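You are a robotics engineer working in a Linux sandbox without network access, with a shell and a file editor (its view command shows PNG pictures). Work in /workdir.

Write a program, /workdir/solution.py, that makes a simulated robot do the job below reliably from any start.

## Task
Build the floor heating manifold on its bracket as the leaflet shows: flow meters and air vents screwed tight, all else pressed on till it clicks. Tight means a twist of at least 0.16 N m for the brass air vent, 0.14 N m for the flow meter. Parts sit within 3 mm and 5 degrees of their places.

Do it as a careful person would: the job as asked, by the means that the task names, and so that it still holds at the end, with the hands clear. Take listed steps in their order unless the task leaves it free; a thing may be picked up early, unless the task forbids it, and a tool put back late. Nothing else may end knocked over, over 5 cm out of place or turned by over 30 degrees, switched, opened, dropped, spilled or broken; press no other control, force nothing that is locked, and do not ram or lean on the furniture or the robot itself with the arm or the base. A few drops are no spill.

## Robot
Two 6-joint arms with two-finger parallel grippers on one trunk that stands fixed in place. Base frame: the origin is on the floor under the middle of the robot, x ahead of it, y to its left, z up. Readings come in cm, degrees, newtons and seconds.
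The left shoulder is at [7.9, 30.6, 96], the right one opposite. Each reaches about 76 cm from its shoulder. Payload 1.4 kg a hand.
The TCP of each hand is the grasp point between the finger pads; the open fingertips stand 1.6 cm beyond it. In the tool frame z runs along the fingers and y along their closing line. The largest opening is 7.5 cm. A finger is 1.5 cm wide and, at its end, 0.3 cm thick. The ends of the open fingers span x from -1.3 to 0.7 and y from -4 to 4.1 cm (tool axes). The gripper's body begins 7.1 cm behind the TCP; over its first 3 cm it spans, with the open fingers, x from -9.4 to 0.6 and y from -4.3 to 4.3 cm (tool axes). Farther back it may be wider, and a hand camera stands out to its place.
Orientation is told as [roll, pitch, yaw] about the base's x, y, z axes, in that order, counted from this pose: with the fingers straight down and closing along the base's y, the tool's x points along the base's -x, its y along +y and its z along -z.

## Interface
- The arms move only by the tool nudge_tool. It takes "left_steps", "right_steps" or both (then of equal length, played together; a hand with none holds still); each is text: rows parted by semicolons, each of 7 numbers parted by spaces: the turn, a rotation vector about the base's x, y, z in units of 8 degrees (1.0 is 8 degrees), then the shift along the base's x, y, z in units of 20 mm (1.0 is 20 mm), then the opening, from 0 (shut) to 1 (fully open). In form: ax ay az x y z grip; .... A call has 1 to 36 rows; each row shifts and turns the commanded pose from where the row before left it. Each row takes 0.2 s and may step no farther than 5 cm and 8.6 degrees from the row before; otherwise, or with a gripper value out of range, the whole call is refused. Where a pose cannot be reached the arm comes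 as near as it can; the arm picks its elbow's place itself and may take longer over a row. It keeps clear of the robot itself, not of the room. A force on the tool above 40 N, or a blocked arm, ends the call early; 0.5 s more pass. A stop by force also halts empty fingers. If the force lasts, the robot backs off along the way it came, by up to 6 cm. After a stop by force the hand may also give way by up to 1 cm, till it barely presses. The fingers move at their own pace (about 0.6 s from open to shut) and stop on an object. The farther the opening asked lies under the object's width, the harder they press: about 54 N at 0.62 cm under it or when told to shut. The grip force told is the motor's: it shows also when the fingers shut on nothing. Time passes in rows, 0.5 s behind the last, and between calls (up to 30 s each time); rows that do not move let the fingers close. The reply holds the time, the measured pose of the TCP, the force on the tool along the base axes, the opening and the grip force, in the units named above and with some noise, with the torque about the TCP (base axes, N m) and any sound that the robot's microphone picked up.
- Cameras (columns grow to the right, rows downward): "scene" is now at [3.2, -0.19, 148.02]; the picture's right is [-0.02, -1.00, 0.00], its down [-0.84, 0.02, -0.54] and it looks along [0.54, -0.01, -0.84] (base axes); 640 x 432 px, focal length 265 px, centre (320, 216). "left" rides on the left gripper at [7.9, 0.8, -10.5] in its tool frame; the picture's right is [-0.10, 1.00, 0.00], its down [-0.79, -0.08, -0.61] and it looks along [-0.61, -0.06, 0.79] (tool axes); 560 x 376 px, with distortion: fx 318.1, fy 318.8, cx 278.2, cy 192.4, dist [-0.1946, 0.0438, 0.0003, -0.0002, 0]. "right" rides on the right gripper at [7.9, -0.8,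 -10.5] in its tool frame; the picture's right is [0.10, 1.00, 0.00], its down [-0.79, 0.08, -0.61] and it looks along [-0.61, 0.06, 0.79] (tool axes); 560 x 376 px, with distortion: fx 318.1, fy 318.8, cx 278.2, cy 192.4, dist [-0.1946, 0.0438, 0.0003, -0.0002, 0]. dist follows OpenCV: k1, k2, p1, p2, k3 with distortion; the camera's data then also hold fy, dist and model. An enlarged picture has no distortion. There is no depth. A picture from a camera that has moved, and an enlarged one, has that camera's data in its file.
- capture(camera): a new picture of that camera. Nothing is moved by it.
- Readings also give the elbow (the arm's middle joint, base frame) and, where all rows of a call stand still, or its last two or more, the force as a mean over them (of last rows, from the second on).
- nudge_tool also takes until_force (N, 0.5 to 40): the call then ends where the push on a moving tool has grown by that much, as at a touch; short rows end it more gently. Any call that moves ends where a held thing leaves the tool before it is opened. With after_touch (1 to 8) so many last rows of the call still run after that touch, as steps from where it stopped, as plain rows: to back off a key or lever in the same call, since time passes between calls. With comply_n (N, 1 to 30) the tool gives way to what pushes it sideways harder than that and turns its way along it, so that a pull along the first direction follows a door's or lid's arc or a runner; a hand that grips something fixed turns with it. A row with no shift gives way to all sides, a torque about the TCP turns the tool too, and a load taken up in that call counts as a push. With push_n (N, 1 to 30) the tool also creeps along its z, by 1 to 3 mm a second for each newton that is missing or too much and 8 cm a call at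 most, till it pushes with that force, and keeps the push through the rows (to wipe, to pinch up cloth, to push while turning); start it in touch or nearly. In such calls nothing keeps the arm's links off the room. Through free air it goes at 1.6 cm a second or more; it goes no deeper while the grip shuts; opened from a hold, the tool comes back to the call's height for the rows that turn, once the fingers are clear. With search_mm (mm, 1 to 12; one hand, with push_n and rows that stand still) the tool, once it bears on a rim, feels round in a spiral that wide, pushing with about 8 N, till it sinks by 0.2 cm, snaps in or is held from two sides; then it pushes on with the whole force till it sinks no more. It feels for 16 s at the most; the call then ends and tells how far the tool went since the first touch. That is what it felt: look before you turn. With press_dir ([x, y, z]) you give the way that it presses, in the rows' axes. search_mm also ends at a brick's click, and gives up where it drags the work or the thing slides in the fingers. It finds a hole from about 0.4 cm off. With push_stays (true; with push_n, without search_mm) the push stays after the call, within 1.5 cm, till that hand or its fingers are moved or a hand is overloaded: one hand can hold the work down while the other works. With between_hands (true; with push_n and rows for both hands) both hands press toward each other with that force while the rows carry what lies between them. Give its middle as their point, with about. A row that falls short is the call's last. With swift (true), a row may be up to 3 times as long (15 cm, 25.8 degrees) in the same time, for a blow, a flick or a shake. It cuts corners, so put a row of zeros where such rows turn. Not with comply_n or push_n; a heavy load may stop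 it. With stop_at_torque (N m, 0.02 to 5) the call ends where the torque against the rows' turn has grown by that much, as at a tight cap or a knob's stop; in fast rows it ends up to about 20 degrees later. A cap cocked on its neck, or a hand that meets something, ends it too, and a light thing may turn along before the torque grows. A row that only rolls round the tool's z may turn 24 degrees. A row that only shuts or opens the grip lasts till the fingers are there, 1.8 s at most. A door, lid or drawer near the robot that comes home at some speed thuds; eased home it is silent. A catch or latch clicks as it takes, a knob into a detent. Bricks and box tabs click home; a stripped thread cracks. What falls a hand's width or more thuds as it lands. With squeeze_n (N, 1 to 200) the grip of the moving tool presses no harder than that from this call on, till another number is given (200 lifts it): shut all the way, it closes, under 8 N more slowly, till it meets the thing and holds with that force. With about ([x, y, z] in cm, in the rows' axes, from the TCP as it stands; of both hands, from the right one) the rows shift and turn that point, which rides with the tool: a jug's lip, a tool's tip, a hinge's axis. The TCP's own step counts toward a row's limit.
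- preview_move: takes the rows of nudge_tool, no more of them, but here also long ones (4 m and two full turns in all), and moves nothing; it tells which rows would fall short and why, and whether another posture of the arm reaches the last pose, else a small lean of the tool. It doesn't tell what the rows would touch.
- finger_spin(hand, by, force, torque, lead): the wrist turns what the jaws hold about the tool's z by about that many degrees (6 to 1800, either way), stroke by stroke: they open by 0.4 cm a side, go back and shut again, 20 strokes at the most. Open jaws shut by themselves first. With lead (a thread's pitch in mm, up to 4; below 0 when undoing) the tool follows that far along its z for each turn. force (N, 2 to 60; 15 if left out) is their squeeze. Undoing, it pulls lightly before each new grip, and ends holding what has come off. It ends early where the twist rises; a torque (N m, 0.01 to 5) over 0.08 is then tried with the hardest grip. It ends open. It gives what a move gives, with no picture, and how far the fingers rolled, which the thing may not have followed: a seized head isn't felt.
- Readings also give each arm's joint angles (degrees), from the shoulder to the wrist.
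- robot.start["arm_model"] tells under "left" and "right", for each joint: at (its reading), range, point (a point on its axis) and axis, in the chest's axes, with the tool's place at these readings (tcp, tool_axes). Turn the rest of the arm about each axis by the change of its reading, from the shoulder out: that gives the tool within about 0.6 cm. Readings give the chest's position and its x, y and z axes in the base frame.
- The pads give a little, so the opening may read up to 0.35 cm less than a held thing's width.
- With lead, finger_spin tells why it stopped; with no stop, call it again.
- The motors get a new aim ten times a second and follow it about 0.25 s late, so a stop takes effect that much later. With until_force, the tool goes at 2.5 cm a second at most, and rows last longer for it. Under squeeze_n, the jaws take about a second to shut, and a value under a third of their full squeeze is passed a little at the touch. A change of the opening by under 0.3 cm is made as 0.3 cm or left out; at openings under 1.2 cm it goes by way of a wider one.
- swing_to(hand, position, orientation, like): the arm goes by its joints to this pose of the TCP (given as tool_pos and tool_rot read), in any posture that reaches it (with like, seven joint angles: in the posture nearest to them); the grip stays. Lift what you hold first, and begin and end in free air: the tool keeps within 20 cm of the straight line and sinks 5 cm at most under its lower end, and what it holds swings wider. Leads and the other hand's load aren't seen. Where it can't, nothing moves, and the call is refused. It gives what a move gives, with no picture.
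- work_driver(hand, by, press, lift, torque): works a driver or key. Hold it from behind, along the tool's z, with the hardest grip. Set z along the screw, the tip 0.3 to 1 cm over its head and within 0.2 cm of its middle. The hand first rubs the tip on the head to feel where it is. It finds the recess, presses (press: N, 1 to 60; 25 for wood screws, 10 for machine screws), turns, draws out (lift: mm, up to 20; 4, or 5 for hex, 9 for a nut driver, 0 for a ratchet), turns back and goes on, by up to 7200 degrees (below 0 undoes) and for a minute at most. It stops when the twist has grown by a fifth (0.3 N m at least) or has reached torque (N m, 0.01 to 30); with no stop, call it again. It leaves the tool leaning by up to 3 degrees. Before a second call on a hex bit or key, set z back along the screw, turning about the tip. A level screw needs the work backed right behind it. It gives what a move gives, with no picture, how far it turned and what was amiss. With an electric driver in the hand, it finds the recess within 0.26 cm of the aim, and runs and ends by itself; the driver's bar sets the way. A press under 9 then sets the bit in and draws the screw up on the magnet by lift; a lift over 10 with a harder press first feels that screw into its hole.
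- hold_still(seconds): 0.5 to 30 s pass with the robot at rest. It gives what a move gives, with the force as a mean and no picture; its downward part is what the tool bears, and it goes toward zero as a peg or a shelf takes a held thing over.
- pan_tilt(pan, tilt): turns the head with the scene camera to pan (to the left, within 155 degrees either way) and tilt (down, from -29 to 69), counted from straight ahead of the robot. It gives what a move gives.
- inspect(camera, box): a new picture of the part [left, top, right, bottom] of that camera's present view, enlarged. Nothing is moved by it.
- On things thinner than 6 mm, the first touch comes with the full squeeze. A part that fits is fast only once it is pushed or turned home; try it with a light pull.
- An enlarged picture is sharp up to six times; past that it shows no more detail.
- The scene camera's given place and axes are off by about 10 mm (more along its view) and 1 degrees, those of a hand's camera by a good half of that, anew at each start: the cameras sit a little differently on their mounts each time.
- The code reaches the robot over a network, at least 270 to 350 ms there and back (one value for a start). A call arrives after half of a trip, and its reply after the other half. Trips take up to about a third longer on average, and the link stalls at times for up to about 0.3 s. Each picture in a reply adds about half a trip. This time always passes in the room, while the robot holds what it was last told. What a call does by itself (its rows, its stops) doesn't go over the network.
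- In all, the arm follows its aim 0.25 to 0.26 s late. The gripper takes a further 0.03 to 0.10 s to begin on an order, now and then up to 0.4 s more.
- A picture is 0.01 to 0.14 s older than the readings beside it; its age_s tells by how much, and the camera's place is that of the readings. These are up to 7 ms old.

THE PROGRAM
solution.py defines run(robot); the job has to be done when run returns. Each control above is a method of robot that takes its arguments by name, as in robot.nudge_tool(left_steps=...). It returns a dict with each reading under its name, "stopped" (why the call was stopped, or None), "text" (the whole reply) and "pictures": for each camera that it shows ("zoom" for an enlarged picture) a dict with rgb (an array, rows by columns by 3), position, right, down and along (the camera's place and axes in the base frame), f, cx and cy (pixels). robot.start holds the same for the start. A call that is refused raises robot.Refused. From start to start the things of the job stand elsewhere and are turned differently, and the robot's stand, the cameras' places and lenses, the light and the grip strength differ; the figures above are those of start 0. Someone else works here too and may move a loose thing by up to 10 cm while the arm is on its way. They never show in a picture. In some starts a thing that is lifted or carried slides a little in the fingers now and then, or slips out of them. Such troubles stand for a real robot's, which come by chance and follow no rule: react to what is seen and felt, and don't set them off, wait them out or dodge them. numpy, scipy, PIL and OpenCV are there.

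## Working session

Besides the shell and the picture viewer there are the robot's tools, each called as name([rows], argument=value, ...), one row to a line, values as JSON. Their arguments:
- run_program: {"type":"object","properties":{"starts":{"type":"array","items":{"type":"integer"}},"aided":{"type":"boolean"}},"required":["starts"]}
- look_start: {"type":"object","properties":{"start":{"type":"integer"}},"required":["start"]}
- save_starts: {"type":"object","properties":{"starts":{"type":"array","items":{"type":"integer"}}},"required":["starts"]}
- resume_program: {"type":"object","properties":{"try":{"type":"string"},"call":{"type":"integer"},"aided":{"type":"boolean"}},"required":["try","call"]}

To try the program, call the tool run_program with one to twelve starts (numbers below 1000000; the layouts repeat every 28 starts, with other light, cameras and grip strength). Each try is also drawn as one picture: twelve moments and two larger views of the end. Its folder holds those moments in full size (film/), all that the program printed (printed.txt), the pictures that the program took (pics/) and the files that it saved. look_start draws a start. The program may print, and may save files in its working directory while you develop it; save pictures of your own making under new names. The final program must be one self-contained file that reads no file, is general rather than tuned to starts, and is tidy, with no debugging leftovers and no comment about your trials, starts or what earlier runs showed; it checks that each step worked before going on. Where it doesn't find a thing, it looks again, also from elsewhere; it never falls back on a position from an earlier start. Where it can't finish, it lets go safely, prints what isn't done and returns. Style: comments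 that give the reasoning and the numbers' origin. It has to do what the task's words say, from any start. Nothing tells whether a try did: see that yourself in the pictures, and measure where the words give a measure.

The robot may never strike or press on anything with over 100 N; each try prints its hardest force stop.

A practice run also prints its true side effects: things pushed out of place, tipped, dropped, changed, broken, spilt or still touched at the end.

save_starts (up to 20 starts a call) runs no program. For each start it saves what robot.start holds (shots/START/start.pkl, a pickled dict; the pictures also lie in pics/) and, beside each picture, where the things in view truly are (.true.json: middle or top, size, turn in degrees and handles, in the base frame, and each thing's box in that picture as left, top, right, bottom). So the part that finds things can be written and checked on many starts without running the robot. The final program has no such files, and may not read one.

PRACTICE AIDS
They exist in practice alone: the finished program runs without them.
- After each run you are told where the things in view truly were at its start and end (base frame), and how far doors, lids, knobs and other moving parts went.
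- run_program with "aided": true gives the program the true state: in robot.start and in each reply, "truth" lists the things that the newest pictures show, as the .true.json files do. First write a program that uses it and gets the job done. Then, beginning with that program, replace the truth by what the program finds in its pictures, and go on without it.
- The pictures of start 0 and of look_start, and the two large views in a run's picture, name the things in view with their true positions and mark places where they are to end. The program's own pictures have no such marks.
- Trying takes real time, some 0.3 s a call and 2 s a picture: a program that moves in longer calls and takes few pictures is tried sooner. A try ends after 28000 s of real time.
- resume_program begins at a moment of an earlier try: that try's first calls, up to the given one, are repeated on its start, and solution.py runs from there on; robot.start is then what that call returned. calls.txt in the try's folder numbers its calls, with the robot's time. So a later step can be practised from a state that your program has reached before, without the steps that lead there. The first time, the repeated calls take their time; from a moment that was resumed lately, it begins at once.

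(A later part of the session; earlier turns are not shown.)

```bash
cd /workdir; cat src/25_models.py src/28_find.py
```

```text
# ---------------------------------------------------------------- the kit and the hands, measured from enlarged pictures

TABLE = 74.0                                    # the table's top
REACH = (25.0, -75.0), (77.0, 75.0)             # the corners of the area on it that the arms can work in
BOARD = 1.2                                     # the thickness of the bracket's board
BLOCK = 2.2                                     # the height of the drilled block with the small parts
RAILS = {'blue': (0.0, 0.0, 4.5), 'red': (10.0, 0.0, 8.5)}      # each rail's middle, on the bracket
PORTS = (5.5, 0.0, -5.5)                        # the three circuits along a bar, from the left
POCKET, VENT_PORT = 11.8, -11.8                 # the thermometer's and the vent's places along a bar
BODY = 3.2                                      # a bar's body is this square


def bracket_shape():
    """Origin on the table under the blue rail's middle, x toward the red rail."""
    shape = Shape()
    shape.box((-4.5, 14.5), (-16, 16), (0, BOARD), 'top')
    shape.slab = True
    for x in (-3, 13):
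        for y in (-14.5, 14.5):
            shape.ring(0.38, BOARD, (x, y))
    for colour, (x, _, z) in RAILS.items():
        shape.box((x - 2, x + 2), (-9.4, 9.4), (z - 0.36, z), 'top bottom')
        for y in PORTS:
            shape.ring(1.04, z, (x, y))
        for ys in ((7.8, 9.4), (-7.8, -9.4)):
            shape.box((x - 1.96, x + 1.96), ys, (BOARD, z - 0.36), 'sides bottom')
            for side in (-1, 1):
                clip = [[(x + side * a, y, z + b) for a, b in ((1.67, 0), (1.67, 1.7), (1.93, 2.2), (2.05, 2.2), (2.05, 0))]
                        for y in ys]
                shape.solid(clip[0] + clip[1])
                shape.paint(colour, (x + side * 1.86 - 0.2, np.mean(ys), z + 1.2), (-1, 0, 0))
                for face in clip:
                    shape.outline(face, closed=False)
                for i in (0, 3, 4):
                    shape.outline([clip[0][i], clip[1][i]], closed=False)
    return shape


def bar_shape(colour):
    """Origin under the body's middle, y toward the big nut."""
    shape, half = Shape(), BODY / 2
    shape.beam(BODY, 0.5, (-13.5, 13.5))
    for y in (-9.0, -8.2, 8.2, 9.0):
        shape.outline([(-half + 0.5, y, BODY), (half - 0.5, y, BODY)], closed=False)
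        for x in (-half, half):
            shape.outline([(x, y, 0.5), (x, y, BODY - 0.5)], closed=False)
    for y in (-8.6, 8.6):
        for x in (-0.8, 0.8):
            shape.paint(colour, (x, y, BODY))
    for y in PORTS + (VENT_PORT,):
        shape.paint_round('brass', 1.0, BODY + (1.6 if colour == 'blue' and y in PORTS else 0.9), (0, 1), (0, y))
    shape.paint_round('brass', 0.82, BODY + 1.3, (1, 0), (0, POCKET))
    for y in (14.5, 15.0, 15.5):
        for x in (-1, -0.5, 0.5, 1):
            shape.paint('brass', (x, y, half + 1.76 - 0.577 * abs(x)))
    for y in (VENT_PORT,) + (PORTS if colour == 'red' else ()):
        shape.lathe([(1.28, BODY), (1.28, BODY + 0.82), (1.2, BODY + 0.9)], (0, y))
        shape.ring(0.9, BODY + 0.9, (0, y))
    for y in PORTS if colour == 'blue' else ():
        shape.lathe([(1.65, BODY + 0.25), (1.65, BODY + 0.45), (1.33, BODY + 0.45), (1.33, BODY + 1.45), (1.21, BODY + 1.6)],
                    (0, y), rings=(3, 4))
    for y in PORTS:
        shape.lathe([(0.75, -1.8), (0.91, -1.63), (0.91, 0)], (0, y), rings=(1,))
    shape.lathe([(0.81, BODY), (0.81, BODY + 2.1)], (0, POCKET))
    shape.ring(0.5, BODY + 2.1, (0, POCKET))
    nut = [[(1.75 * np.sin(a), y, half + 1.75 * np.cos(a)) for a in np.arange(6) * np.pi / 3] for y in (13.9, 16.15)]
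    shape.solid(nut[0] + nut[1])
    for face in nut:
        shape.outline(face)
    for edge in zip(*nut):
        shape.outline(edge, closed=False)
    return shape


def turned_shape(profile, rings, colours, marks=()):
    """A small part from (radius, height above its foot) pairs. Of these, rings show as edges; marks are further
    circles on it. colours holds (colour, radius, height, normal) of bands of spots, its main colour first."""
    shape = Shape()
    shape.lathe(profile, rings=rings)
    for radius, z in marks:
        shape.ring(radius, z)
    for band in colours:
        shape.paint_round(*band)
    return shape


def dial_shape(colour):
    return turned_shape([(0.3, 0), (0.3, 2.0), (2.0, 2.0), (2.0, 3.1), (1.85, 3.3)], (0, 2, 3, 4),
                        [(colour, 2.0, 2.6, SIDE), (colour, 1.2, 2.0, UNDER), ('white', 1.3, 3.3, TOP)], [(1.68, 3.3)])


def slab_shape(length, width, bottom, top):
    shape = Shape()
    shape.box((-length / 2, length / 2), (-width / 2, width / 2), (bottom, top))
    shape.slab = True
    return shape


def block_shape():
    shape = slab_shape(17.5, 18, 0, BLOCK)
    for x, y in product((-3, 3), (-7.5, -3, 0, 3, 7.5)):
        shape.paint('wood', (x, y, BLOCK))
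    return shape


SIDE, TOP, UNDER = (1, 0), (0, 1), (0, -1)
SHAPES = {
    'bracket': bracket_shape(),
    'table': slab_shape(200, 200, -50, 0),
    'block': block_shape(),
    'rest': slab_shape(15, 22, 0, 2.6),
    'blue bar': bar_shape('blue'),
    'red bar': bar_shape('red'),
    'flow meter': turned_shape(
        [(0.75, 0), (0.75, 0.8), (1.27, 0.8), (1.27, 2.48), (1.18, 2.6), (0.8, 2.6), (0.8, 6.3), (0.68, 6.4)],
        (0, 2, 3, 4, 5, 7), [('black', 1.27, 1.3, SIDE), ('black', 1.27, 2.1, SIDE), ('black', 1.05, 2.6, TOP),
                             ('grey', 0.8, 4.5, SIDE), ('grey', 0.8, 5.7, SIDE), ('brass', 0.35, 0, UNDER)]),
    'air vent': turned_shape(
        [(0.75, 0), (0.75, 0.8), (1.2, 0.8), (1.2, 1.8), (1.62, 1.8), (1.62, 4.8), (1.44, 5.0), (0.37, 5.0), (0.37, 5.8)],
        (0, 4, 5, 6, 7, 8), [('brass', 1.62, 2.3, SIDE), ('brass', 1.62, 3.3, SIDE), ('brass', 1.62, 4.3, SIDE),
                             ('brass', 1.4, 1.8, UNDER), ('brass', 1.1, 5.0, TOP)]),
    'collar': turned_shape([(1.6, 0), (1.6, 1.77)], (0, 1),
                           [('red', 1.6, 0.5, SIDE), ('red', 1.22, 1.8, TOP), ('red', 1.45, 0, UNDER)], [(0.83, 1.8), (1.33, 0)]),
    'valve head': turned_shape(
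        [(1.95, 0), (1.95, 1.29), (2.0, 1.29), (2.0, 4.78), (1.8, 4.98), (1.04, 4.98), (1.04, 5.4)], (0, 2, 3, 4, 5, 6),
        [('white', 2.0, 2.0, SIDE), ('white', 2.0, 3.2, SIDE), ('white', 2.0, 4.4, SIDE), ('white', 1.5, 5.0, TOP),
         ('blue', 0.6, 5.4, TOP)], [(1.42, 0)]),
    'blue thermometer': dial_shape('blue'),
    'red thermometer': dial_shape('red'),
}


@cache
def finger_shape(width):
    """Both fingers in the tool's frame at this opening, with the edges that the hand's camera sees."""
    shape = Shape()
    for side in (-1, 1):
        def at(points):
            return [(x, side * (width / 2 + y), z) for x, y, z in points]
        shape.outline(at([(0.58, 0.223, 1.45), (0.58, 0.7, -1.19), (0.607, 2.24, -4.95)]), closed=False)
        shape.outline(at([(0.607, 2.26, -5.25), (0.607, 2.26, -6.2)]), closed=False)
        shape.outline(at([(-0.69, 0, 1.45), (-2.05, 0.03, 0), (-4.11, 0.17, -2.3)]), closed=False)
        shape.outline(at([(0.48, 0.02, 1.6), (0.48, 0.18, 1.6)]), closed=False)
        tip = [(0.5, 0, 1.6), (0.5, 0.2, 1.6), (-0.55, 0, 1.6), (-0.55, 0.2, 1.6)]
        middle = [(0.55, 0, -1.19), (0.55, 0.66, -1.19), (-3.1, 0.1, -1.19), (-3.1, 0.3, -1.19)]
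        root = [(0.55, 0, -4.95), (0.55, 2.2, -4.95), (-8.0, 0.3, -4.6), (-8.0, 1.0, -4.6)]
        end = [(x, y, -7.1) for x in (0.55, -9.4) for y in (0, 2.2)]
        for a, b in ((tip, middle), (middle, root), (root, end)):
            shape.solid(at(a + b))
    return shape


def camera_mount(side):
    """The hand camera's pose in the tool's frame, as the robot's description gives it."""
    s = 1 if side == 'left' else -1
    axes = np.array([[-0.10 * s, 0.995, 0], [-0.787, -0.079 * s, -0.612], [-0.609, -0.061 * s, 0.791]]).T
    return pose([7.93, 0.8 * s, -10.5], Rotation.from_matrix(axes).as_matrix())


# ---------------------------------------------------------------- finding things by their colours and edges

def colour_maps(view, cast):
    """How much each pixel looks like each colour, from 0 to 1. cast is what neutral grey looks like to the camera."""
    def above(value, softness):
        return 1 / (1 + np.exp(np.clip(-value / softness, -30, 30)))

    logs = np.log((view.smooth + 4) / (cast / cast.mean()).astype(np.float32))
    red, green, blue = logs.transpose(2, 0, 1)
    chroma, light = logs.max(2) - logs.min(2), logs.max(2)
    around = cv2.medianBlur(np.clip(40 * light, 0, 255).astype(np.uint8), 91) / np.float32(40)
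    bright = light - np.median(light)
    # In these logarithms the table is greener, and wood yellower, than white or grey parts by about 0.1.
    neutral = above(0.3 - chroma, 0.05) * above(blue - green + 0.04, 0.025)
    yellow = above(green - blue - 0.5, 0.08) + above(green - blue - 0.15, 0.04) * above(bright - 0.55, 0.06)    # or glare
    return {'red': above(red - np.maximum(green, blue) - 0.5, 0.08),
            'blue': above(blue - red - 0.6, 0.07) * above(blue - green - 0.25, 0.05),
            'brass': np.minimum(yellow, 1) * above(red - green + 0.08, 0.04) * above(0.5 - red + green, 0.06),
            'green': above(green - red - 0.04, 0.02) * above(green - blue - 0.02, 0.02),
            'wood': above(red - blue - 0.1, 0.05) * above(0.6 - chroma, 0.08),
            'white': np.maximum(neutral * above(bright + 0.35, 0.1), above(0.3 - chroma, 0.05) * above(bright - 0.5, 0.1)),
            'grey': neutral * above(bright + 0.8, 0.1),
            'black': above(around - light - 0.4, 0.15) * above(0.55 - chroma, 0.08) * above(red - green + 0.1, 0.04)}


def refit(view, camera, shape, T, sigma, covers=()):
    """Fits the shape's edges to the picture from pose T on; gives the new pose and the fit."""
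    middle = shape.middle(T)
    fit = Fit([Sight(view, shape, lambda x: inv(camera) @ nudged(T, x, middle), covers)], np.maximum(sigma, 1e-3))
    return nudged(T, fit.x, middle), fit


def attitudes(shape):
    """Rotations for all the ways in which a bar or a turned part may lie, close enough for a fit to start from."""
    if shape.large():
        return [rot([0, 0, yaw]) @ rot([0, roll, 0]) for yaw in range(30, 151, 4) for roll in range(-90, 91, 30)]
    return [rot([0, 0, yaw]) @ rot([0, lean, 0]) for lean in range(0, 181, 18)
            for yaw in np.linspace(0, 360, max(1, round(20 * np.sin(np.radians(lean)))), endpoint=False)]


def spun(T):
    """A turned part's pose, spun about its axis: x points ahead if it stands upright, and else as far down as can be."""
    yaw, lean = np.degrees(np.arctan2(T[1, 2], T[0, 2])), lean_of(T)
    return pose(T[:3, 3], rot([0, 0, yaw]) @ rot([0, lean, 0]) @ rot([0, 0, -yaw if lean < 20 else 0]))


def centred(shape, R, point):
    """The pose of a shape turned by R, with its heart at this point."""
    return pose(point, R) @ pose(-shape.heart())


def lattice(xs, ys):
    return np.array([(x, y, 0.0) for x, y in product(xs, ys)])


class Shot:
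    """A view with its camera's true pose, and what it shows apart from the things that are known."""

    def __init__(self, view, camera, cast, fingers=()):
        self.view, self.camera, self.to_camera, self.fingers = view, camera, inv(camera), list(fingers)
        self.colours, self.grain = colour_maps(view, cast), view.grain(2.0)
        self.fresh = np.ones((view.height, view.width), np.float32)
        self.explain([])

    def explain(self, things, masked=True):
        """Takes these things as known: they hide what is behind them. If masked, nothing is sought in front of them
        either, but on the slabs."""
        self.covers = [(thing.shape, self.to_camera @ thing.pose, -0.05) for thing in self.fingers + things]
        free = np.ones((self.view.height, self.view.width), np.float32)
        for shape, in_camera, _ in self.covers if masked else ():
            for corners in (carry(in_camera, corners) for corners in shape.corners[shape.slab:]):
                if corners[:, 2].min() > 2:
                    cv2.fillConvexPoly(free, cv2.convexHull(self.view.project(corners).round().astype(np.int32)), 0)
        self.free = cv2.erode(free, np.ones((5, 5)), borderValue=0)
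        return self

    def discount(self, earlier):
        """Nothing new lies where an earlier shot of the same view showed the same, with no thing known there."""
        change = np.abs(np.log((self.view.smooth + 10) / (earlier.view.smooth + 10))).max(2)
        self.fresh = np.maximum(cv2.dilate(np.clip(change / 0.15 - 1, 0, 1), np.ones((5, 5))), 1 - earlier.free)

    def margin(self, point):
        """How many pixels within the picture a point is."""
        pixel = self.view.project(carry(self.to_camera, point))
        return min(*pixel, *([self.view.width, self.view.height] - pixel))

    def bare(self, points):
        """For each point on the table, how much the picture shows the table's own green there."""
        pixels = self.pixels(np.eye(4), points, np.zeros((1, 3)))
        return (self.view.sample(self.colours['green'], pixels) * self.view.sample(self.free, pixels))[0]

    def colour_at(self, points):
        """The middling colour at those of these points that are in sight, if they are enough."""
        seen = carry(self.to_camera, points)
        pixels = self.view.project(seen)[None]
        keep = (self.view.sample(self.free, pixels)[0] > 0.5) & (seen[:, 2] > 2)
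        return np.median(self.view.sample(self.view.smooth, pixels)[0][keep], axis=0) if keep.sum() > 20 else None

    def pixels(self, T, points, shifts):
        seen = carry(self.to_camera @ T, points).astype(np.float32)
        return self.view.project(seen + (shifts @ self.camera[:3, :3]).astype(np.float32)[:, None])

    def mean(self, values, pixels):
        """The mean over those pixels that count; it falls off where these are under half of all."""
        free = self.view.sample(self.free, pixels)
        return (values * free).sum(1) / np.maximum(free.sum(1), 0.5 * free.shape[1])

    def tint(self, shape, T, shifts=np.zeros((1, 3))):
        """How well the picture's colours fit the shape at pose T, for each of these shifts of it."""
        def share(colour, points):
            pixels = self.pixels(T, points, shifts)
            return self.mean(self.view.sample(self.colours[colour], pixels) * self.view.sample(self.fresh, pixels), pixels)

        eye, score = carry(inv(T), self.camera[:3, 3] - shifts.mean(0)), np.ones(len(shifts))
        for colour, spots in shape.spots.items():
            points, normals = np.array(spots)[:, :3], np.array(spots)[:, 3:]
            facing = np.einsum('ij,ij->i', normals, unit(eye - points)) > 0.3
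            facing[facing] = ~shape.hides((points + 0.05 * normals)[facing], eye)
            least = 0.0 if colour == shape.colour() else 0.25       # only the main colour is a must
            score *= least + (1 - least) * share(colour, points[facing]) if facing.any() else 3 * least
        # A small part's main colour must end at its outline, which tells it from larger patches of that colour.
        if not shape.large():
            axes = np.linalg.svd((eye - shape.middle())[None])[2][1:]
            ways = np.array([[np.cos(a), np.sin(a)] for a in np.arange(12) * np.pi / 6]) @ axes
            score *= 1 - share(shape.colour(), shape.hull()[np.argmax(ways @ shape.hull().T, 1)] + 0.6 * ways)
        return np.sqrt(score)

    def outline(self, shape, T, shifts):
        """The same for the picture's edges."""
        amid = self.to_camera @ pose(shifts.mean(0)) @ T
        trace = Trace(self.view, shape, amid, spacing=15 if shape.large() else 7)
        if not len(trace):
            return np.zeros(len(shifts))
        pixels, (nx, ny) = self.pixels(T, trace.points, shifts), trace.normals(amid).T
        along = np.c_[nx * nx - ny * ny, 2 * nx * ny] * (trace.votes / trace.votes.mean())[:, None]
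        return np.maximum(self.mean(np.einsum('ijk,jk->ij', self.view.sample(self.grain, pixels), along), pixels), 0)

    def guesses(self, shape, rests, shifts):
        """The peaks, as (score, pose), of colours and edges over these poses of a shape and these shifts of them."""
        for rest in rests if len(shifts) else ():
            tints = self.tint(shape, rest, shifts)
            some = shifts[tints > 0.3]
            scores = tints[tints > 0.3] * self.outline(shape, rest, some) if len(some) else []
            while max(scores, default=0) > 0.05:
                best = some[np.argmax(scores)]
                yield scores.max(), pose(best) @ rest
                scores[np.linalg.norm(some - best, axis=1) < 2.5] = 0

    def sweep(self, shape, rests):
        """Guesses all over the table, tile by tile, wherever the shape's main colour is near."""
        pitch, tile = (0.5, 40) if shape.large() else (0.3, 15)
        patches = cv2.blur(self.colours[shape.colour()] * self.free * self.fresh, (7, 7)) > 0.5
        far = cv2.distanceTransform((~patches).astype(np.uint8), cv2.DIST_L2, 3)
        reach = np.linalg.norm(np.array(shape.spots[shape.colour()])[:, :3] - shape.heart(), axis=1).mean() + 0.3
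        for x, y in product(*(np.arange(low, high, tile) for low, high in zip(*REACH))):
            shifts = lattice(np.arange(x, x + tile, pitch), np.arange(y, y + tile, pitch))
            hearts = carry(self.to_camera, carry(rests[0], shape.heart()) + shifts)
            pixels = self.view.project(hearts)
            near = self.view.sample(far, pixels[None])[0] * hearts[:, 2] / self.view.focal[0] < reach
            yield from self.guesses(shape, rests, shifts[near & self.view.inside(pixels)])

    def judge(self, shape, T, sigma):
        """Fits a shape from pose T on. Gives how well edges and colours then agree, from 0 to 1, and the pose."""
        T, fit = refit(self.view, self.camera, shape, T, sigma, self.covers)
        return fit.support * self.tint(shape, T)[0], T

    def best(self, shape, guesses, count, sigma, alike=2):
        """Judges so many of the best guesses, with so many directions alike in place; gives (merit, pose), best first."""
        chosen = []
        for _, T in sorted(guesses, key=lambda guess: -guess[0]):
            close = [P for P in chosen if norm(shape.middle(P) - shape.middle(T)) < 2]
            if len(chosen) < count and len(close) < alike and all(P[:3, 2] @ T[:3, 2] < 0.85 for P in close):
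                chosen.append(T)
        return sorted((self.judge(shape, T, sigma) for T in chosen), key=lambda found: -found[0])
```

```bash
cd /workdir; cat src/30_chain.py src/40_arm.py src/45_plan.py
```

```text
# ---------------------------------------------------------------- an arm's joints

def turn_about(axis, a, b):
    """The angle that turns a onto b about the axis."""
    return np.degrees(np.arctan2(axis @ np.cross(a, b), a @ b - (axis @ a) * (axis @ b)))


class Chain:
    """The six joints of one arm as robot.start's arm_model tells them: swivel, three pitches, wrist yaw, roll."""

    def __init__(self, model, chest):
        moving = self.moving = [i for i, axis in enumerate(model['axis']) if norm(axis) > 0.5]
        self.rest = np.array(model['at'])[moving]
        self.limits = np.array(model['range'])[moving]
        self.points = np.array(model['point'])[moving] + chest
        self.axes = unit(np.array(model['axis'])[moving])
        axes = Rotation.from_matrix(np.array(model['tool_axes']).T).as_matrix()
        self.tool = pose(np.array(model['tcp']) + chest, axes)
        # The axes of the last two joints meet in the wrist's centre.
        self.wrist = self.points[5] + self.axes[5] * (self.axes[5] @ (self.points[4] - self.points[5]))

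    def frames(self, q):
        """The tool's pose, and a point on each joint's axis with that axis."""
        R, shift, points, axes = np.eye(3), np.zeros(3), [], []
        for point, axis, angle in zip(self.points, self.axes, q - self.rest):
            points.append(R @ point + shift)
            axes.append(R @ axis)
            R = R @ rot(axis * angle)
            shift = points[-1] - R @ point
        return pose(shift, R) @ self.tool, np.array(points), np.array(axes)

    def forward(self, q):
        return self.frames(q)[0]

    def levers(self, q, point):
        """For each joint, how a point that rides on the tool moves (cm) and turns as the joint turns a radian."""
        _, points, axes = self.frames(q)
        return np.hstack([np.cross(axes, point - points), axes])

    def inverse(self, T):
        """The joint angles for a pose of the tool, with the elbow up, or straight if the pose is too far off."""
        (base, shoulder, elbow, hinge), (swivel, pitch, yaw, roll) = self.points[:4], self.axes[[0, 1, 4, 5]]
        motion = T @ inv(self.tool)
        q0 = turn_about(swivel, self.wrist - base, carry(motion, self.wrist) - base)
        motion = nudged(motion, np.r_[0, 0, 0, -q0 * swivel], base)
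        new_roll = motion[:3, :3] @ roll
        new_yaw = unit(np.cross(pitch, new_roll)) * np.sign(yaw @ np.cross(pitch, roll))
        total = turn_about(pitch, yaw, new_yaw)
        R = rot(total * pitch)
        q4 = turn_about(new_yaw, R @ roll, new_roll)
        q5 = turn_about(new_roll, new_yaw, motion[:3, :3] @ yaw)
        span = carry(motion, self.wrist) + R @ (hinge - self.wrist) - shoulder
        upper, fore = elbow - shoulder, hinge - elbow
        cosine = (span @ span - upper @ upper - fore @ fore) / (2 * norm(upper) * norm(fore))
        q2 = np.degrees(np.arccos(np.clip(cosine, -1, 1))) - turn_about(pitch, upper, fore)
        q1 = turn_about(pitch, upper + rot(q2 * pitch) @ fore, span)
        q = self.rest + [q0, q1, q2, total - q1 - q2, q4, q5]
        middle = self.limits.mean(1)
        return middle + wrap(q - middle)


# ---------------------------------------------------------------- moving an arm, and knowing where it truly is

OPENING = 7.5                                   # the gripper's largest opening
STRAIGHT = 14                                   # the elbow's reading when the arm is stretched out
DRAG = np.array([0.08, 0.35, 0.15, 0.6, 0.55, 0.55])    # degrees that friction keeps each joint behind its aim
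STIFFNESS = np.array([230, 330, 310, 11.8, 10, 10])     # N m per radian with which each joint seeks its aim
DROOP = np.array([0, -0.012, 0, -0.04, 0, 0])   # degrees that the hand's weight bends a joint, per cm of lever
FLEX = np.array([0, 2, 2, 50, 50, 0]) * 1e-4    # the same for a load, per N cm
# What may differ between the read and the true pose, as standard deviations: the joints' zeros, their droop,
# the arm's stand, the hand on its wrist, and a rest that holds only near the posture where it was seen.
ERRORS = np.r_[0.7, 0.7, 0.7, 2.0, 2.0, 2.0, 0, 0.01, 0.01, 0.02, 0.02, 0,
               1.2, 1.2, 0.3, 0.4, 0.4, 1.0, 0.05, 0.05, 0.05, 0.2, 0.2, 0.2, 0.07, 0.07, 0.05, 0.15, 0.15, 0.15]


class Trouble(Exception):
    """A step did not go as meant; the text says what was seen."""


class Arm:
    """One arm with its hand and camera. Poses given to and by it are true ones, as far as its pictures have told."""

    def __init__(self, robot, side):
        self.robot, self.side, self.reply = robot, side, robot.start
        self.chain = Chain(robot.start['arm_model'][side], np.array(robot.start['chest position']))
        self.aim = self.goal = self.joints()
        self.bias, self.way = np.zeros(6), np.zeros(6)
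        self.opening, self.squeeze = min(self.width(), OPENING), 200
        self.first_view = View(robot.start['pictures'][side])
        self.told_mount = inv(self.chain.forward(self.aim)) @ self.first_view.read
        self.mount = camera_mount(side)
        self.held, self.hold = None, None      # the thing in the fingers, and its pose in the tool's frame
        self.heard = ''                         # the sounds during its moves, since this was last cleared
        self.load = 0.0                         # the weight that hangs on the fingers (N)
        self.errors, self.cov, self.seen_at = np.zeros(len(ERRORS)), np.diag(ERRORS ** 2), self.aim

    # ---- readings

    def joints(self):
        """The joint angles, which are read to 0.1 degree, refined by the TCP, which is read to 0.1 mm."""
        q = np.array(self.reply[self.side + '_joint angles'])[self.chain.moving]
        at = self.chain.forward(q)[:3, 3]
        return q + np.degrees(np.linalg.pinv(self.chain.levers(q, at)[:, :3].T)
                              @ (self.reply[self.side + '_tool_pos'] - at))

    def width(self):
        return self.reply[self.side + '_gripper_width']

    def force(self):
        return np.array(self.reply.get(self.side + '_mean force', self.reply[self.side + '_force']))

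    def twist(self, point):
        """The torque on the tool (N m) about the upright through this point."""
        lever = (self.here()[:3, 3] - point) / 100
        return self.reply[self.side + '_torque'][2] + np.cross(lever, self.force())[2]

    def listen(self, reply):
        self.heard += ' '.join(line for line in reply['text'].split('\n') if line.startswith('heard'))
        return reply

    def clicked(self):
        return 'snap' in self.heard or 'click' in self.heard

    def here(self):
        return self.pose_at(self.joints())

    # ---- the true pose: a Kalman filter over ERRORS, fed by pictures of things that stand fixed

    def fading(self, q):
        """How much of each error carries over from the last picture's posture to q."""
        return np.r_[np.ones(len(ERRORS) - 6), np.full(6, np.exp(-norm(q - self.seen_at) / 60))]

    def pose_at(self, q, errors=None):
        zeros, droop, stand, wrist, rest = (self.errors * self.fading(q) if errors is None else errors).reshape(5, 6)
        T, points, axes = self.chain.frames(q)
        levers = np.cross(axes, carry(T, [-3, 0, -13]) - points)[:, 2]      # of the hand's centre of mass
        bend = (DROOP + droop) * levers - self.load * FLEX * np.cross(axes, T[:3, 3] - points)[:, 2]
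        T = nudged(self.chain.forward(q + zeros + bend), stand, (55, 0, 80))
        return nudged(T @ nudged(np.eye(4), wrist), rest)

    def joints_for(self, T, rounds=3):
        """The joint readings at which the tool truly is at T, or as near to it as the arm stretches."""
        q = self.chain.inverse(T)
        for _ in range(rounds):
            q = self.chain.inverse(T @ inv(self.pose_at(q)) @ self.chain.forward(q))
        return q

    def outlook(self, q):
        """The errors carried over to q, their covariance, and how the pose depends on them."""
        fading = self.fading(q)
        errors = self.errors * fading
        cov = self.cov * np.outer(fading, fading) + np.diag(ERRORS ** 2 * (1 - fading ** 2))
        T = self.pose_at(q, errors)
        slopes = np.array([gap(self.pose_at(q, errors + step), T) for step in 1e-3 * np.eye(len(errors))]).T / 1e-3
        return errors, cov, slopes

    def doubt(self, q):
        """The standard deviations of the true pose at q."""
        _, cov, slopes = self.outlook(q)
        return np.sqrt(np.diag(slopes @ cov @ slopes.T))

    def learn(self, q, T, noise):
        """Takes in that the tool was seen at T, with this covariance, when the joints read q."""
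        errors, cov, slopes = self.outlook(q)
        gain = cov @ slopes.T @ np.linalg.inv(slopes @ cov @ slopes.T + noise)
        self.errors = errors + gain @ gap(T, self.pose_at(q, errors))
        self.cov, self.seen_at = cov - gain @ slopes @ cov, q

    def look(self, thing=None):
        """A picture of the hand's camera, enlarged round a thing if one is given, and the joint readings at it."""
        if thing:
            seen = carry(inv(self.here() @ self.mount) @ thing.pose, thing.shape.middle())
            box = self.first_view.box_round(seen, 1.5 * (thing.shape.size() + 2))
            picture = self.listen(self.robot.inspect(camera=self.side, box=box))['pictures']['zoom']
        else:
            picture = self.listen(self.robot.capture(camera=self.side))['pictures'][self.side]
        view = View(picture)
        return view, self.chain.inverse(view.read @ inv(self.told_mount))

    # ---- moving

    def send(self, aims, rest=0, **options):
        """Commands these joint angles, a row each, and then so many rows of rest."""
        rows, T = [], self.chain.forward(self.aim)
        for aim in aims:
            step = gap(self.chain.forward(aim), T)
            parts = int(max(norm(step[:3]) / 4.9, norm(step[3:]) / 8.5)) + 1       # a row's limits
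            rows += [np.r_[step[3:] / 8, step[:3] / 2] / parts] * parts
            self.aim, T = aim, self.chain.forward(aim)
        rows = [' '.join('%.5f' % v for v in (*row, self.opening / OPENING)) for row in rows + [np.zeros(6)] * rest]
        for i in range(0, len(rows), 36):
            try:
                self.reply = self.listen(self.robot.nudge_tool(**{self.side + '_steps': ';'.join(rows[i:i + 36])},
                                                               squeeze_n=self.squeeze, **options))
                stopped = self.reply['stopped']
            except self.robot.Refused as refusal:
                stopped = 'refused: %s' % refusal
            if stopped:
                # After a stop the command is where the tool is.
                self.aim = self.goal = self.joints()
                self.bias, self.way = np.zeros(6), np.zeros(6)
                raise Trouble('%s arm %s' % (self.side, stopped))
        if self.held and self.width() < 1:      # the thinnest grip is 1.6 cm wide
            raise Trouble('the %s has left the fingers' % self.held.name)

    def follow(self, path, push=(0, 0, 0), rest=2, **options):
        """Leads the joints along path, aiming ahead by their drag, and by what makes the tool push (N) at the end."""
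        aims = []
        for q in path:
            self.way = np.clip(self.way + (q - self.goal) / 0.04, -1, 1)
            self.goal = q
            aims.append(q + self.bias + DRAG * self.way + self.strain(q, self.load * UP + push))
        self.send(aims, rest, **options)

    def strain(self, q, force):
        """How far beyond q the joints must aim for the fingertips to exert this force (N)."""
        levers = self.chain.levers(q, carry(self.chain.forward(q), [0, 0, 1]))[:, :3] / 100
        return np.degrees(levers @ force / STIFFNESS)

    def paced(self, path_at, pace):
        """Rows along a path given from 0 to 1, with at most pace cm or twice that in degrees, easing in and out."""
        marks = [self.chain.forward(path_at(s)) for s in np.linspace(0, 1, 5)]
        length = sum(max(norm(step[:3]), norm(step[3:]) / 2) for step in map(gap, marks[1:], marks))
        count = int(1.4 * length / pace) + 1
        share = np.arange(1, count + 1) / count
        return [path_at(s) for s in share - 0.4 * np.sin(2 * np.pi * share) / (2 * np.pi)]

    def within_reach(self, T):
        """The joint angles for T. At the end of its reach the hand may nod about its fingertips by a few degrees."""
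        for nod in sorted(np.arange(-6, 6.1, 0.5), key=abs):
            q = self.joints_for(T @ nudged(np.eye(4), np.r_[0, 0, 0, 0, nod, 0], [0, 0, 1]))
            if q[2] > STRAIGHT + 4 and np.all(q > self.chain.limits[:, 0]) and np.all(q < self.chain.limits[:, 1]):
                return q
        raise Trouble('%s arm cannot reach %s' % (self.side, T[:3, 3].round(1)))

    def straight(self, goal, pace=2.0, start=None):
        """Joint angles for rows along the straight line to the goal."""
        start = self.pose_at(self.goal) if start is None else start
        step = gap(goal, start)
        return self.paced(lambda s: self.within_reach(nudged(start, s * step)), pace)

    def toward(self, goal, pace=2.0):
        """The same, but only as far as the arm reaches."""
        start = self.pose_at(self.goal)
        for share in (1, 0.75, 0.5, 0.25):
            with suppress(Trouble):
                return self.straight(nudged(start, share * gap(goal, start)), pace)
        return []

    def swing(self, q, pace=4.0, start=None):
        """Joint angles for rows that turn all joints evenly to q."""
        start = self.goal if start is None else start
        return self.paced(lambda s: start + s * (q - start), pace)

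    def move(self, path, rest=2):
        """Follows a path through free air. About half of what the joints then lack is sag, and is aimed off."""
        self.follow(path, rest=rest)
        if rest:
            q = self.joints()
            self.bias, self.goal = self.bias + 0.45 * (self.goal - q), q

    def hand(self, opening, squeeze=200):
        self.opening, self.squeeze = opening, squeeze
        self.send([], rest=1)


# ---------------------------------------------------------------- choosing how to hold the hand, and ways through the room

TOE = np.array([0.5, 0.0, 1.6])                 # the fingertips' lowest corner when the hand is tilted
PAD = np.array([0.0, 0.0, 1.0])                 # the middle of the pads' ends

# A way to hold a part: a point of the tool goes so high over its foot and so far past its axis. Then the part's
# width there, and the squeeze in N (200 is the gripper's full force, which push fits need).
Grip = namedtuple('Grip', 'height past width squeeze point frame', defaults=[200, TOE, np.eye(4)])
GRIPS = {
    'blue bar': [Grip(BODY + 0.7, 0.2, 2.66)],  # by the middle boss, above its hexagon: the body is out of reach
    'red bar': [Grip(BODY + 0.15, 0.2, 2.56)],
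    'flow meter': [Grip(1.15, 0.3, 2.54, 28), Grip(3.0, 0.5, 1.6, 20), Grip(4.3, 0.5, 1.6, 20)],
    'air vent': [Grip(2.1, 0.5, 3.24, 27), Grip(3.2, 0.4, 3.24, 27)],
    'collar': [Grip(0.3, 0.3, 3.2)],
    'valve head': [Grip(1.8, 0.6, 4.0), Grip(3.0, 0.5, 4.0)],
    'blue thermometer': [Grip(2.25, 0.15, 4.0)],
    'red thermometer': [Grip(2.25, 0.15, 4.0)],
}


def pinches(*stations, length=None):
    """Gentle grips from any side at these (height, width), and from end to end if the part's length is given."""
    grips = [Grip(height, 0, width, 20, PAD) for height, width in stations]
    return grips + [Grip(0, 0, length, 20, PAD, pose([0, 0, length / 2], rot([0, -90, 0]) @ rot([0, 0, way])))
                    for way in (-90, 90) if length]


# For a part that has fallen over: the grips to pick it up by, and the leans at which it can be laid down again.
# It rests at 0 or 90 degrees, or on two of its rims; from 100 it drops to 90 without toppling.
FALLEN = {
    'flow meter': (pinches((1.7, 2.54), (4.2, 1.6), length=6.4), (98,)),
    'air vent': (pinches((2.7, 3.24), (3.9, 3.24), length=5.8), (90, 100)),
    'collar': (pinches((0.7, 3.2), (1.1, 3.2), length=1.8), (0, 90, 100)),
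    'valve head': (pinches((2.2, 4.0), (3.6, 4.0), length=5.4), (0, 90, 100)),
    'blue thermometer': (pinches((2.2, 4.0), (2.8, 4.0)), (48, 90, 100)),
    'red thermometer': (pinches((2.2, 4.0), (2.8, 4.0)), (48, 90, 100)),
}
SPARE = 1.4                                     # the fingers open this much wider than the part
TILTS, AZIMUTHS = np.arange(20, 91, 5), np.arange(-120, 121, 7.5)


class Thing:
    """Something on the table."""

    def __init__(self, name, T, level=False, shape=None):
        self.name, self.pose, self.shape = name, T, shape or SHAPES[name]
        self.level = level                      # it stands upright at a height that is known
        self.caught = False                     # its thread has caught, or it has clicked
        self.fixed = False                      # it is known to stay where it is

    def middle(self):
        return self.shape.middle(self.pose)

    def stands_in(self, seat):
        return norm((self.pose - seat)[:2, 3]) < 1 and -1 < (self.pose - seat)[2, 3] < 6 and lean_of(self.pose) < 25


def chain_of(*corners, step=0.8):
    """Points along the lines from each corner to the next."""
    corners = np.array(corners, float)
    return np.vstack([np.linspace(a, b, int(norm(b - a) / step) + 2) for a, b in zip(corners, corners[1:])])


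def hand_points(arm, width):
    """Points on the hand in the tool's frame: those of the fingers, and those of its body and camera."""
    finger = np.vstack([chain_of((0.58, 0, -7), (0.58, 0, 1.6), (-0.6, 0, 1.6), (-2.05, 0, 0), (-4.1, 0.2, -2.3), step=0.5),
                        chain_of((0.58, 0.22, 1.6), (0.58, 0.7, -1.2), (0.6, 2.25, -5), (0.6, 2.25, -7), step=0.5),
                        chain_of((-4.1, 0.4, -2.3), (-7, 0.6, -4), (-9.4, 0.6, -4.6), (-9.4, 2.2, -7))])
    finger[:, 1] += width / 2
    # The camera is a cube of 2.2 cm on a stalk; it is kept clear both where it is said to be and where it seems to be.
    cube = list(product((-1.2, 0, 1.2), (-1.2, 0, 1.2), (-2.3, -1.1, 0.1)))
    body = [chain_of((x, -4.5, z), (x, 4.5, z), step=1.5) for x in (0.7, -9.4) for z in (-7, -10)]
    body += [chain_of((0, 0, -11), (8, 0, -11))] + [carry(mount, cube) for mount in (arm.mount, camera_mount(arm.side))]
    return np.vstack([finger, finger * [1, -1, 1]]), np.vstack(body)


def room(points, things, far=3.0):
    """How far these points stay from the things, if that is less than far."""
    least = far
    for thing in things:
        local, (low, high) = carry(inv(thing.pose), points), thing.shape.bounds()
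        near = np.all((local > low - least) & (local < high + least), axis=1) if least > 0 else []
        if np.any(near):
            least = min(least, thing.shape.distance(local[near]).min())
    return least


def grip_pose(foot, grip, azimuth, tilt):
    """The tool's pose on a part with this foot; the azimuth counts from the part's x."""
    R = attitude(azimuth, tilt)
    return foot @ grip.frame @ pose(rot([0, 0, azimuth]) @ [grip.past, 0, grip.height] - R @ grip.point, R)


def opening_for(width):
    return min(width + SPARE, OPENING)


def ease(arm, T):
    """The least angle by which the joints stay within their useful ranges at this pose."""
    q = arm.joints_for(T, 1)
    limits = arm.chain.limits.copy()
    limits[2, 0] = STRAIGHT + 11
    limits[4] = 10, 170                         # beyond these, the wrist's pitch and roll axes nearly line up
    return float(np.minimum(q - limits[:, 0], limits[:, 1] - q).min())


def comforts(arm, foot, grip, rise, things, tilts=TILTS, azimuths=AZIMUTHS, looking=True):
    """For each tilt and azimuth, how well the hand can hold a part with this foot, and up to rise above it:
    1 with all the margins wished for, and 0 if not at all."""
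    fingers, body = hand_points(arm, opening_for(grip.width))
    sight = chain_of(arm.mount[:3, 3], TOE, step=1.5)[:-2]
    things = [thing for thing in things if room(foot[None, :3, 3], [thing], 22) < 22]
    table = np.zeros((len(tilts), len(azimuths)))
    for i, j in np.ndindex(table.shape):
        T = grip_pose(foot, grip, azimuths[j], tilts[i])
        least = (carry(T, body)[:, 2].min() - TABLE - 0.3) / 1.5
        if least > 0:
            least = min(least, ease(arm, lifted(T, rise)) / 20)
        if least > 0:
            least = min(least, ease(arm, T) / 20, (room(carry(T, body), things) - 0.3) / 1.5)
        if least > 0:                           # the toe is meant to come close to what the part stands on
            least = min(least, (room(carry(T, fingers) + 0.4 * UP, things) - 0.2) / 0.4)
        if least > 0 and looking:
            least = min(least, max(0.15, 0.3 + room(carry(T, sight), things)))
        table[i, j] = np.clip(least, 0, 1)
    return table
```

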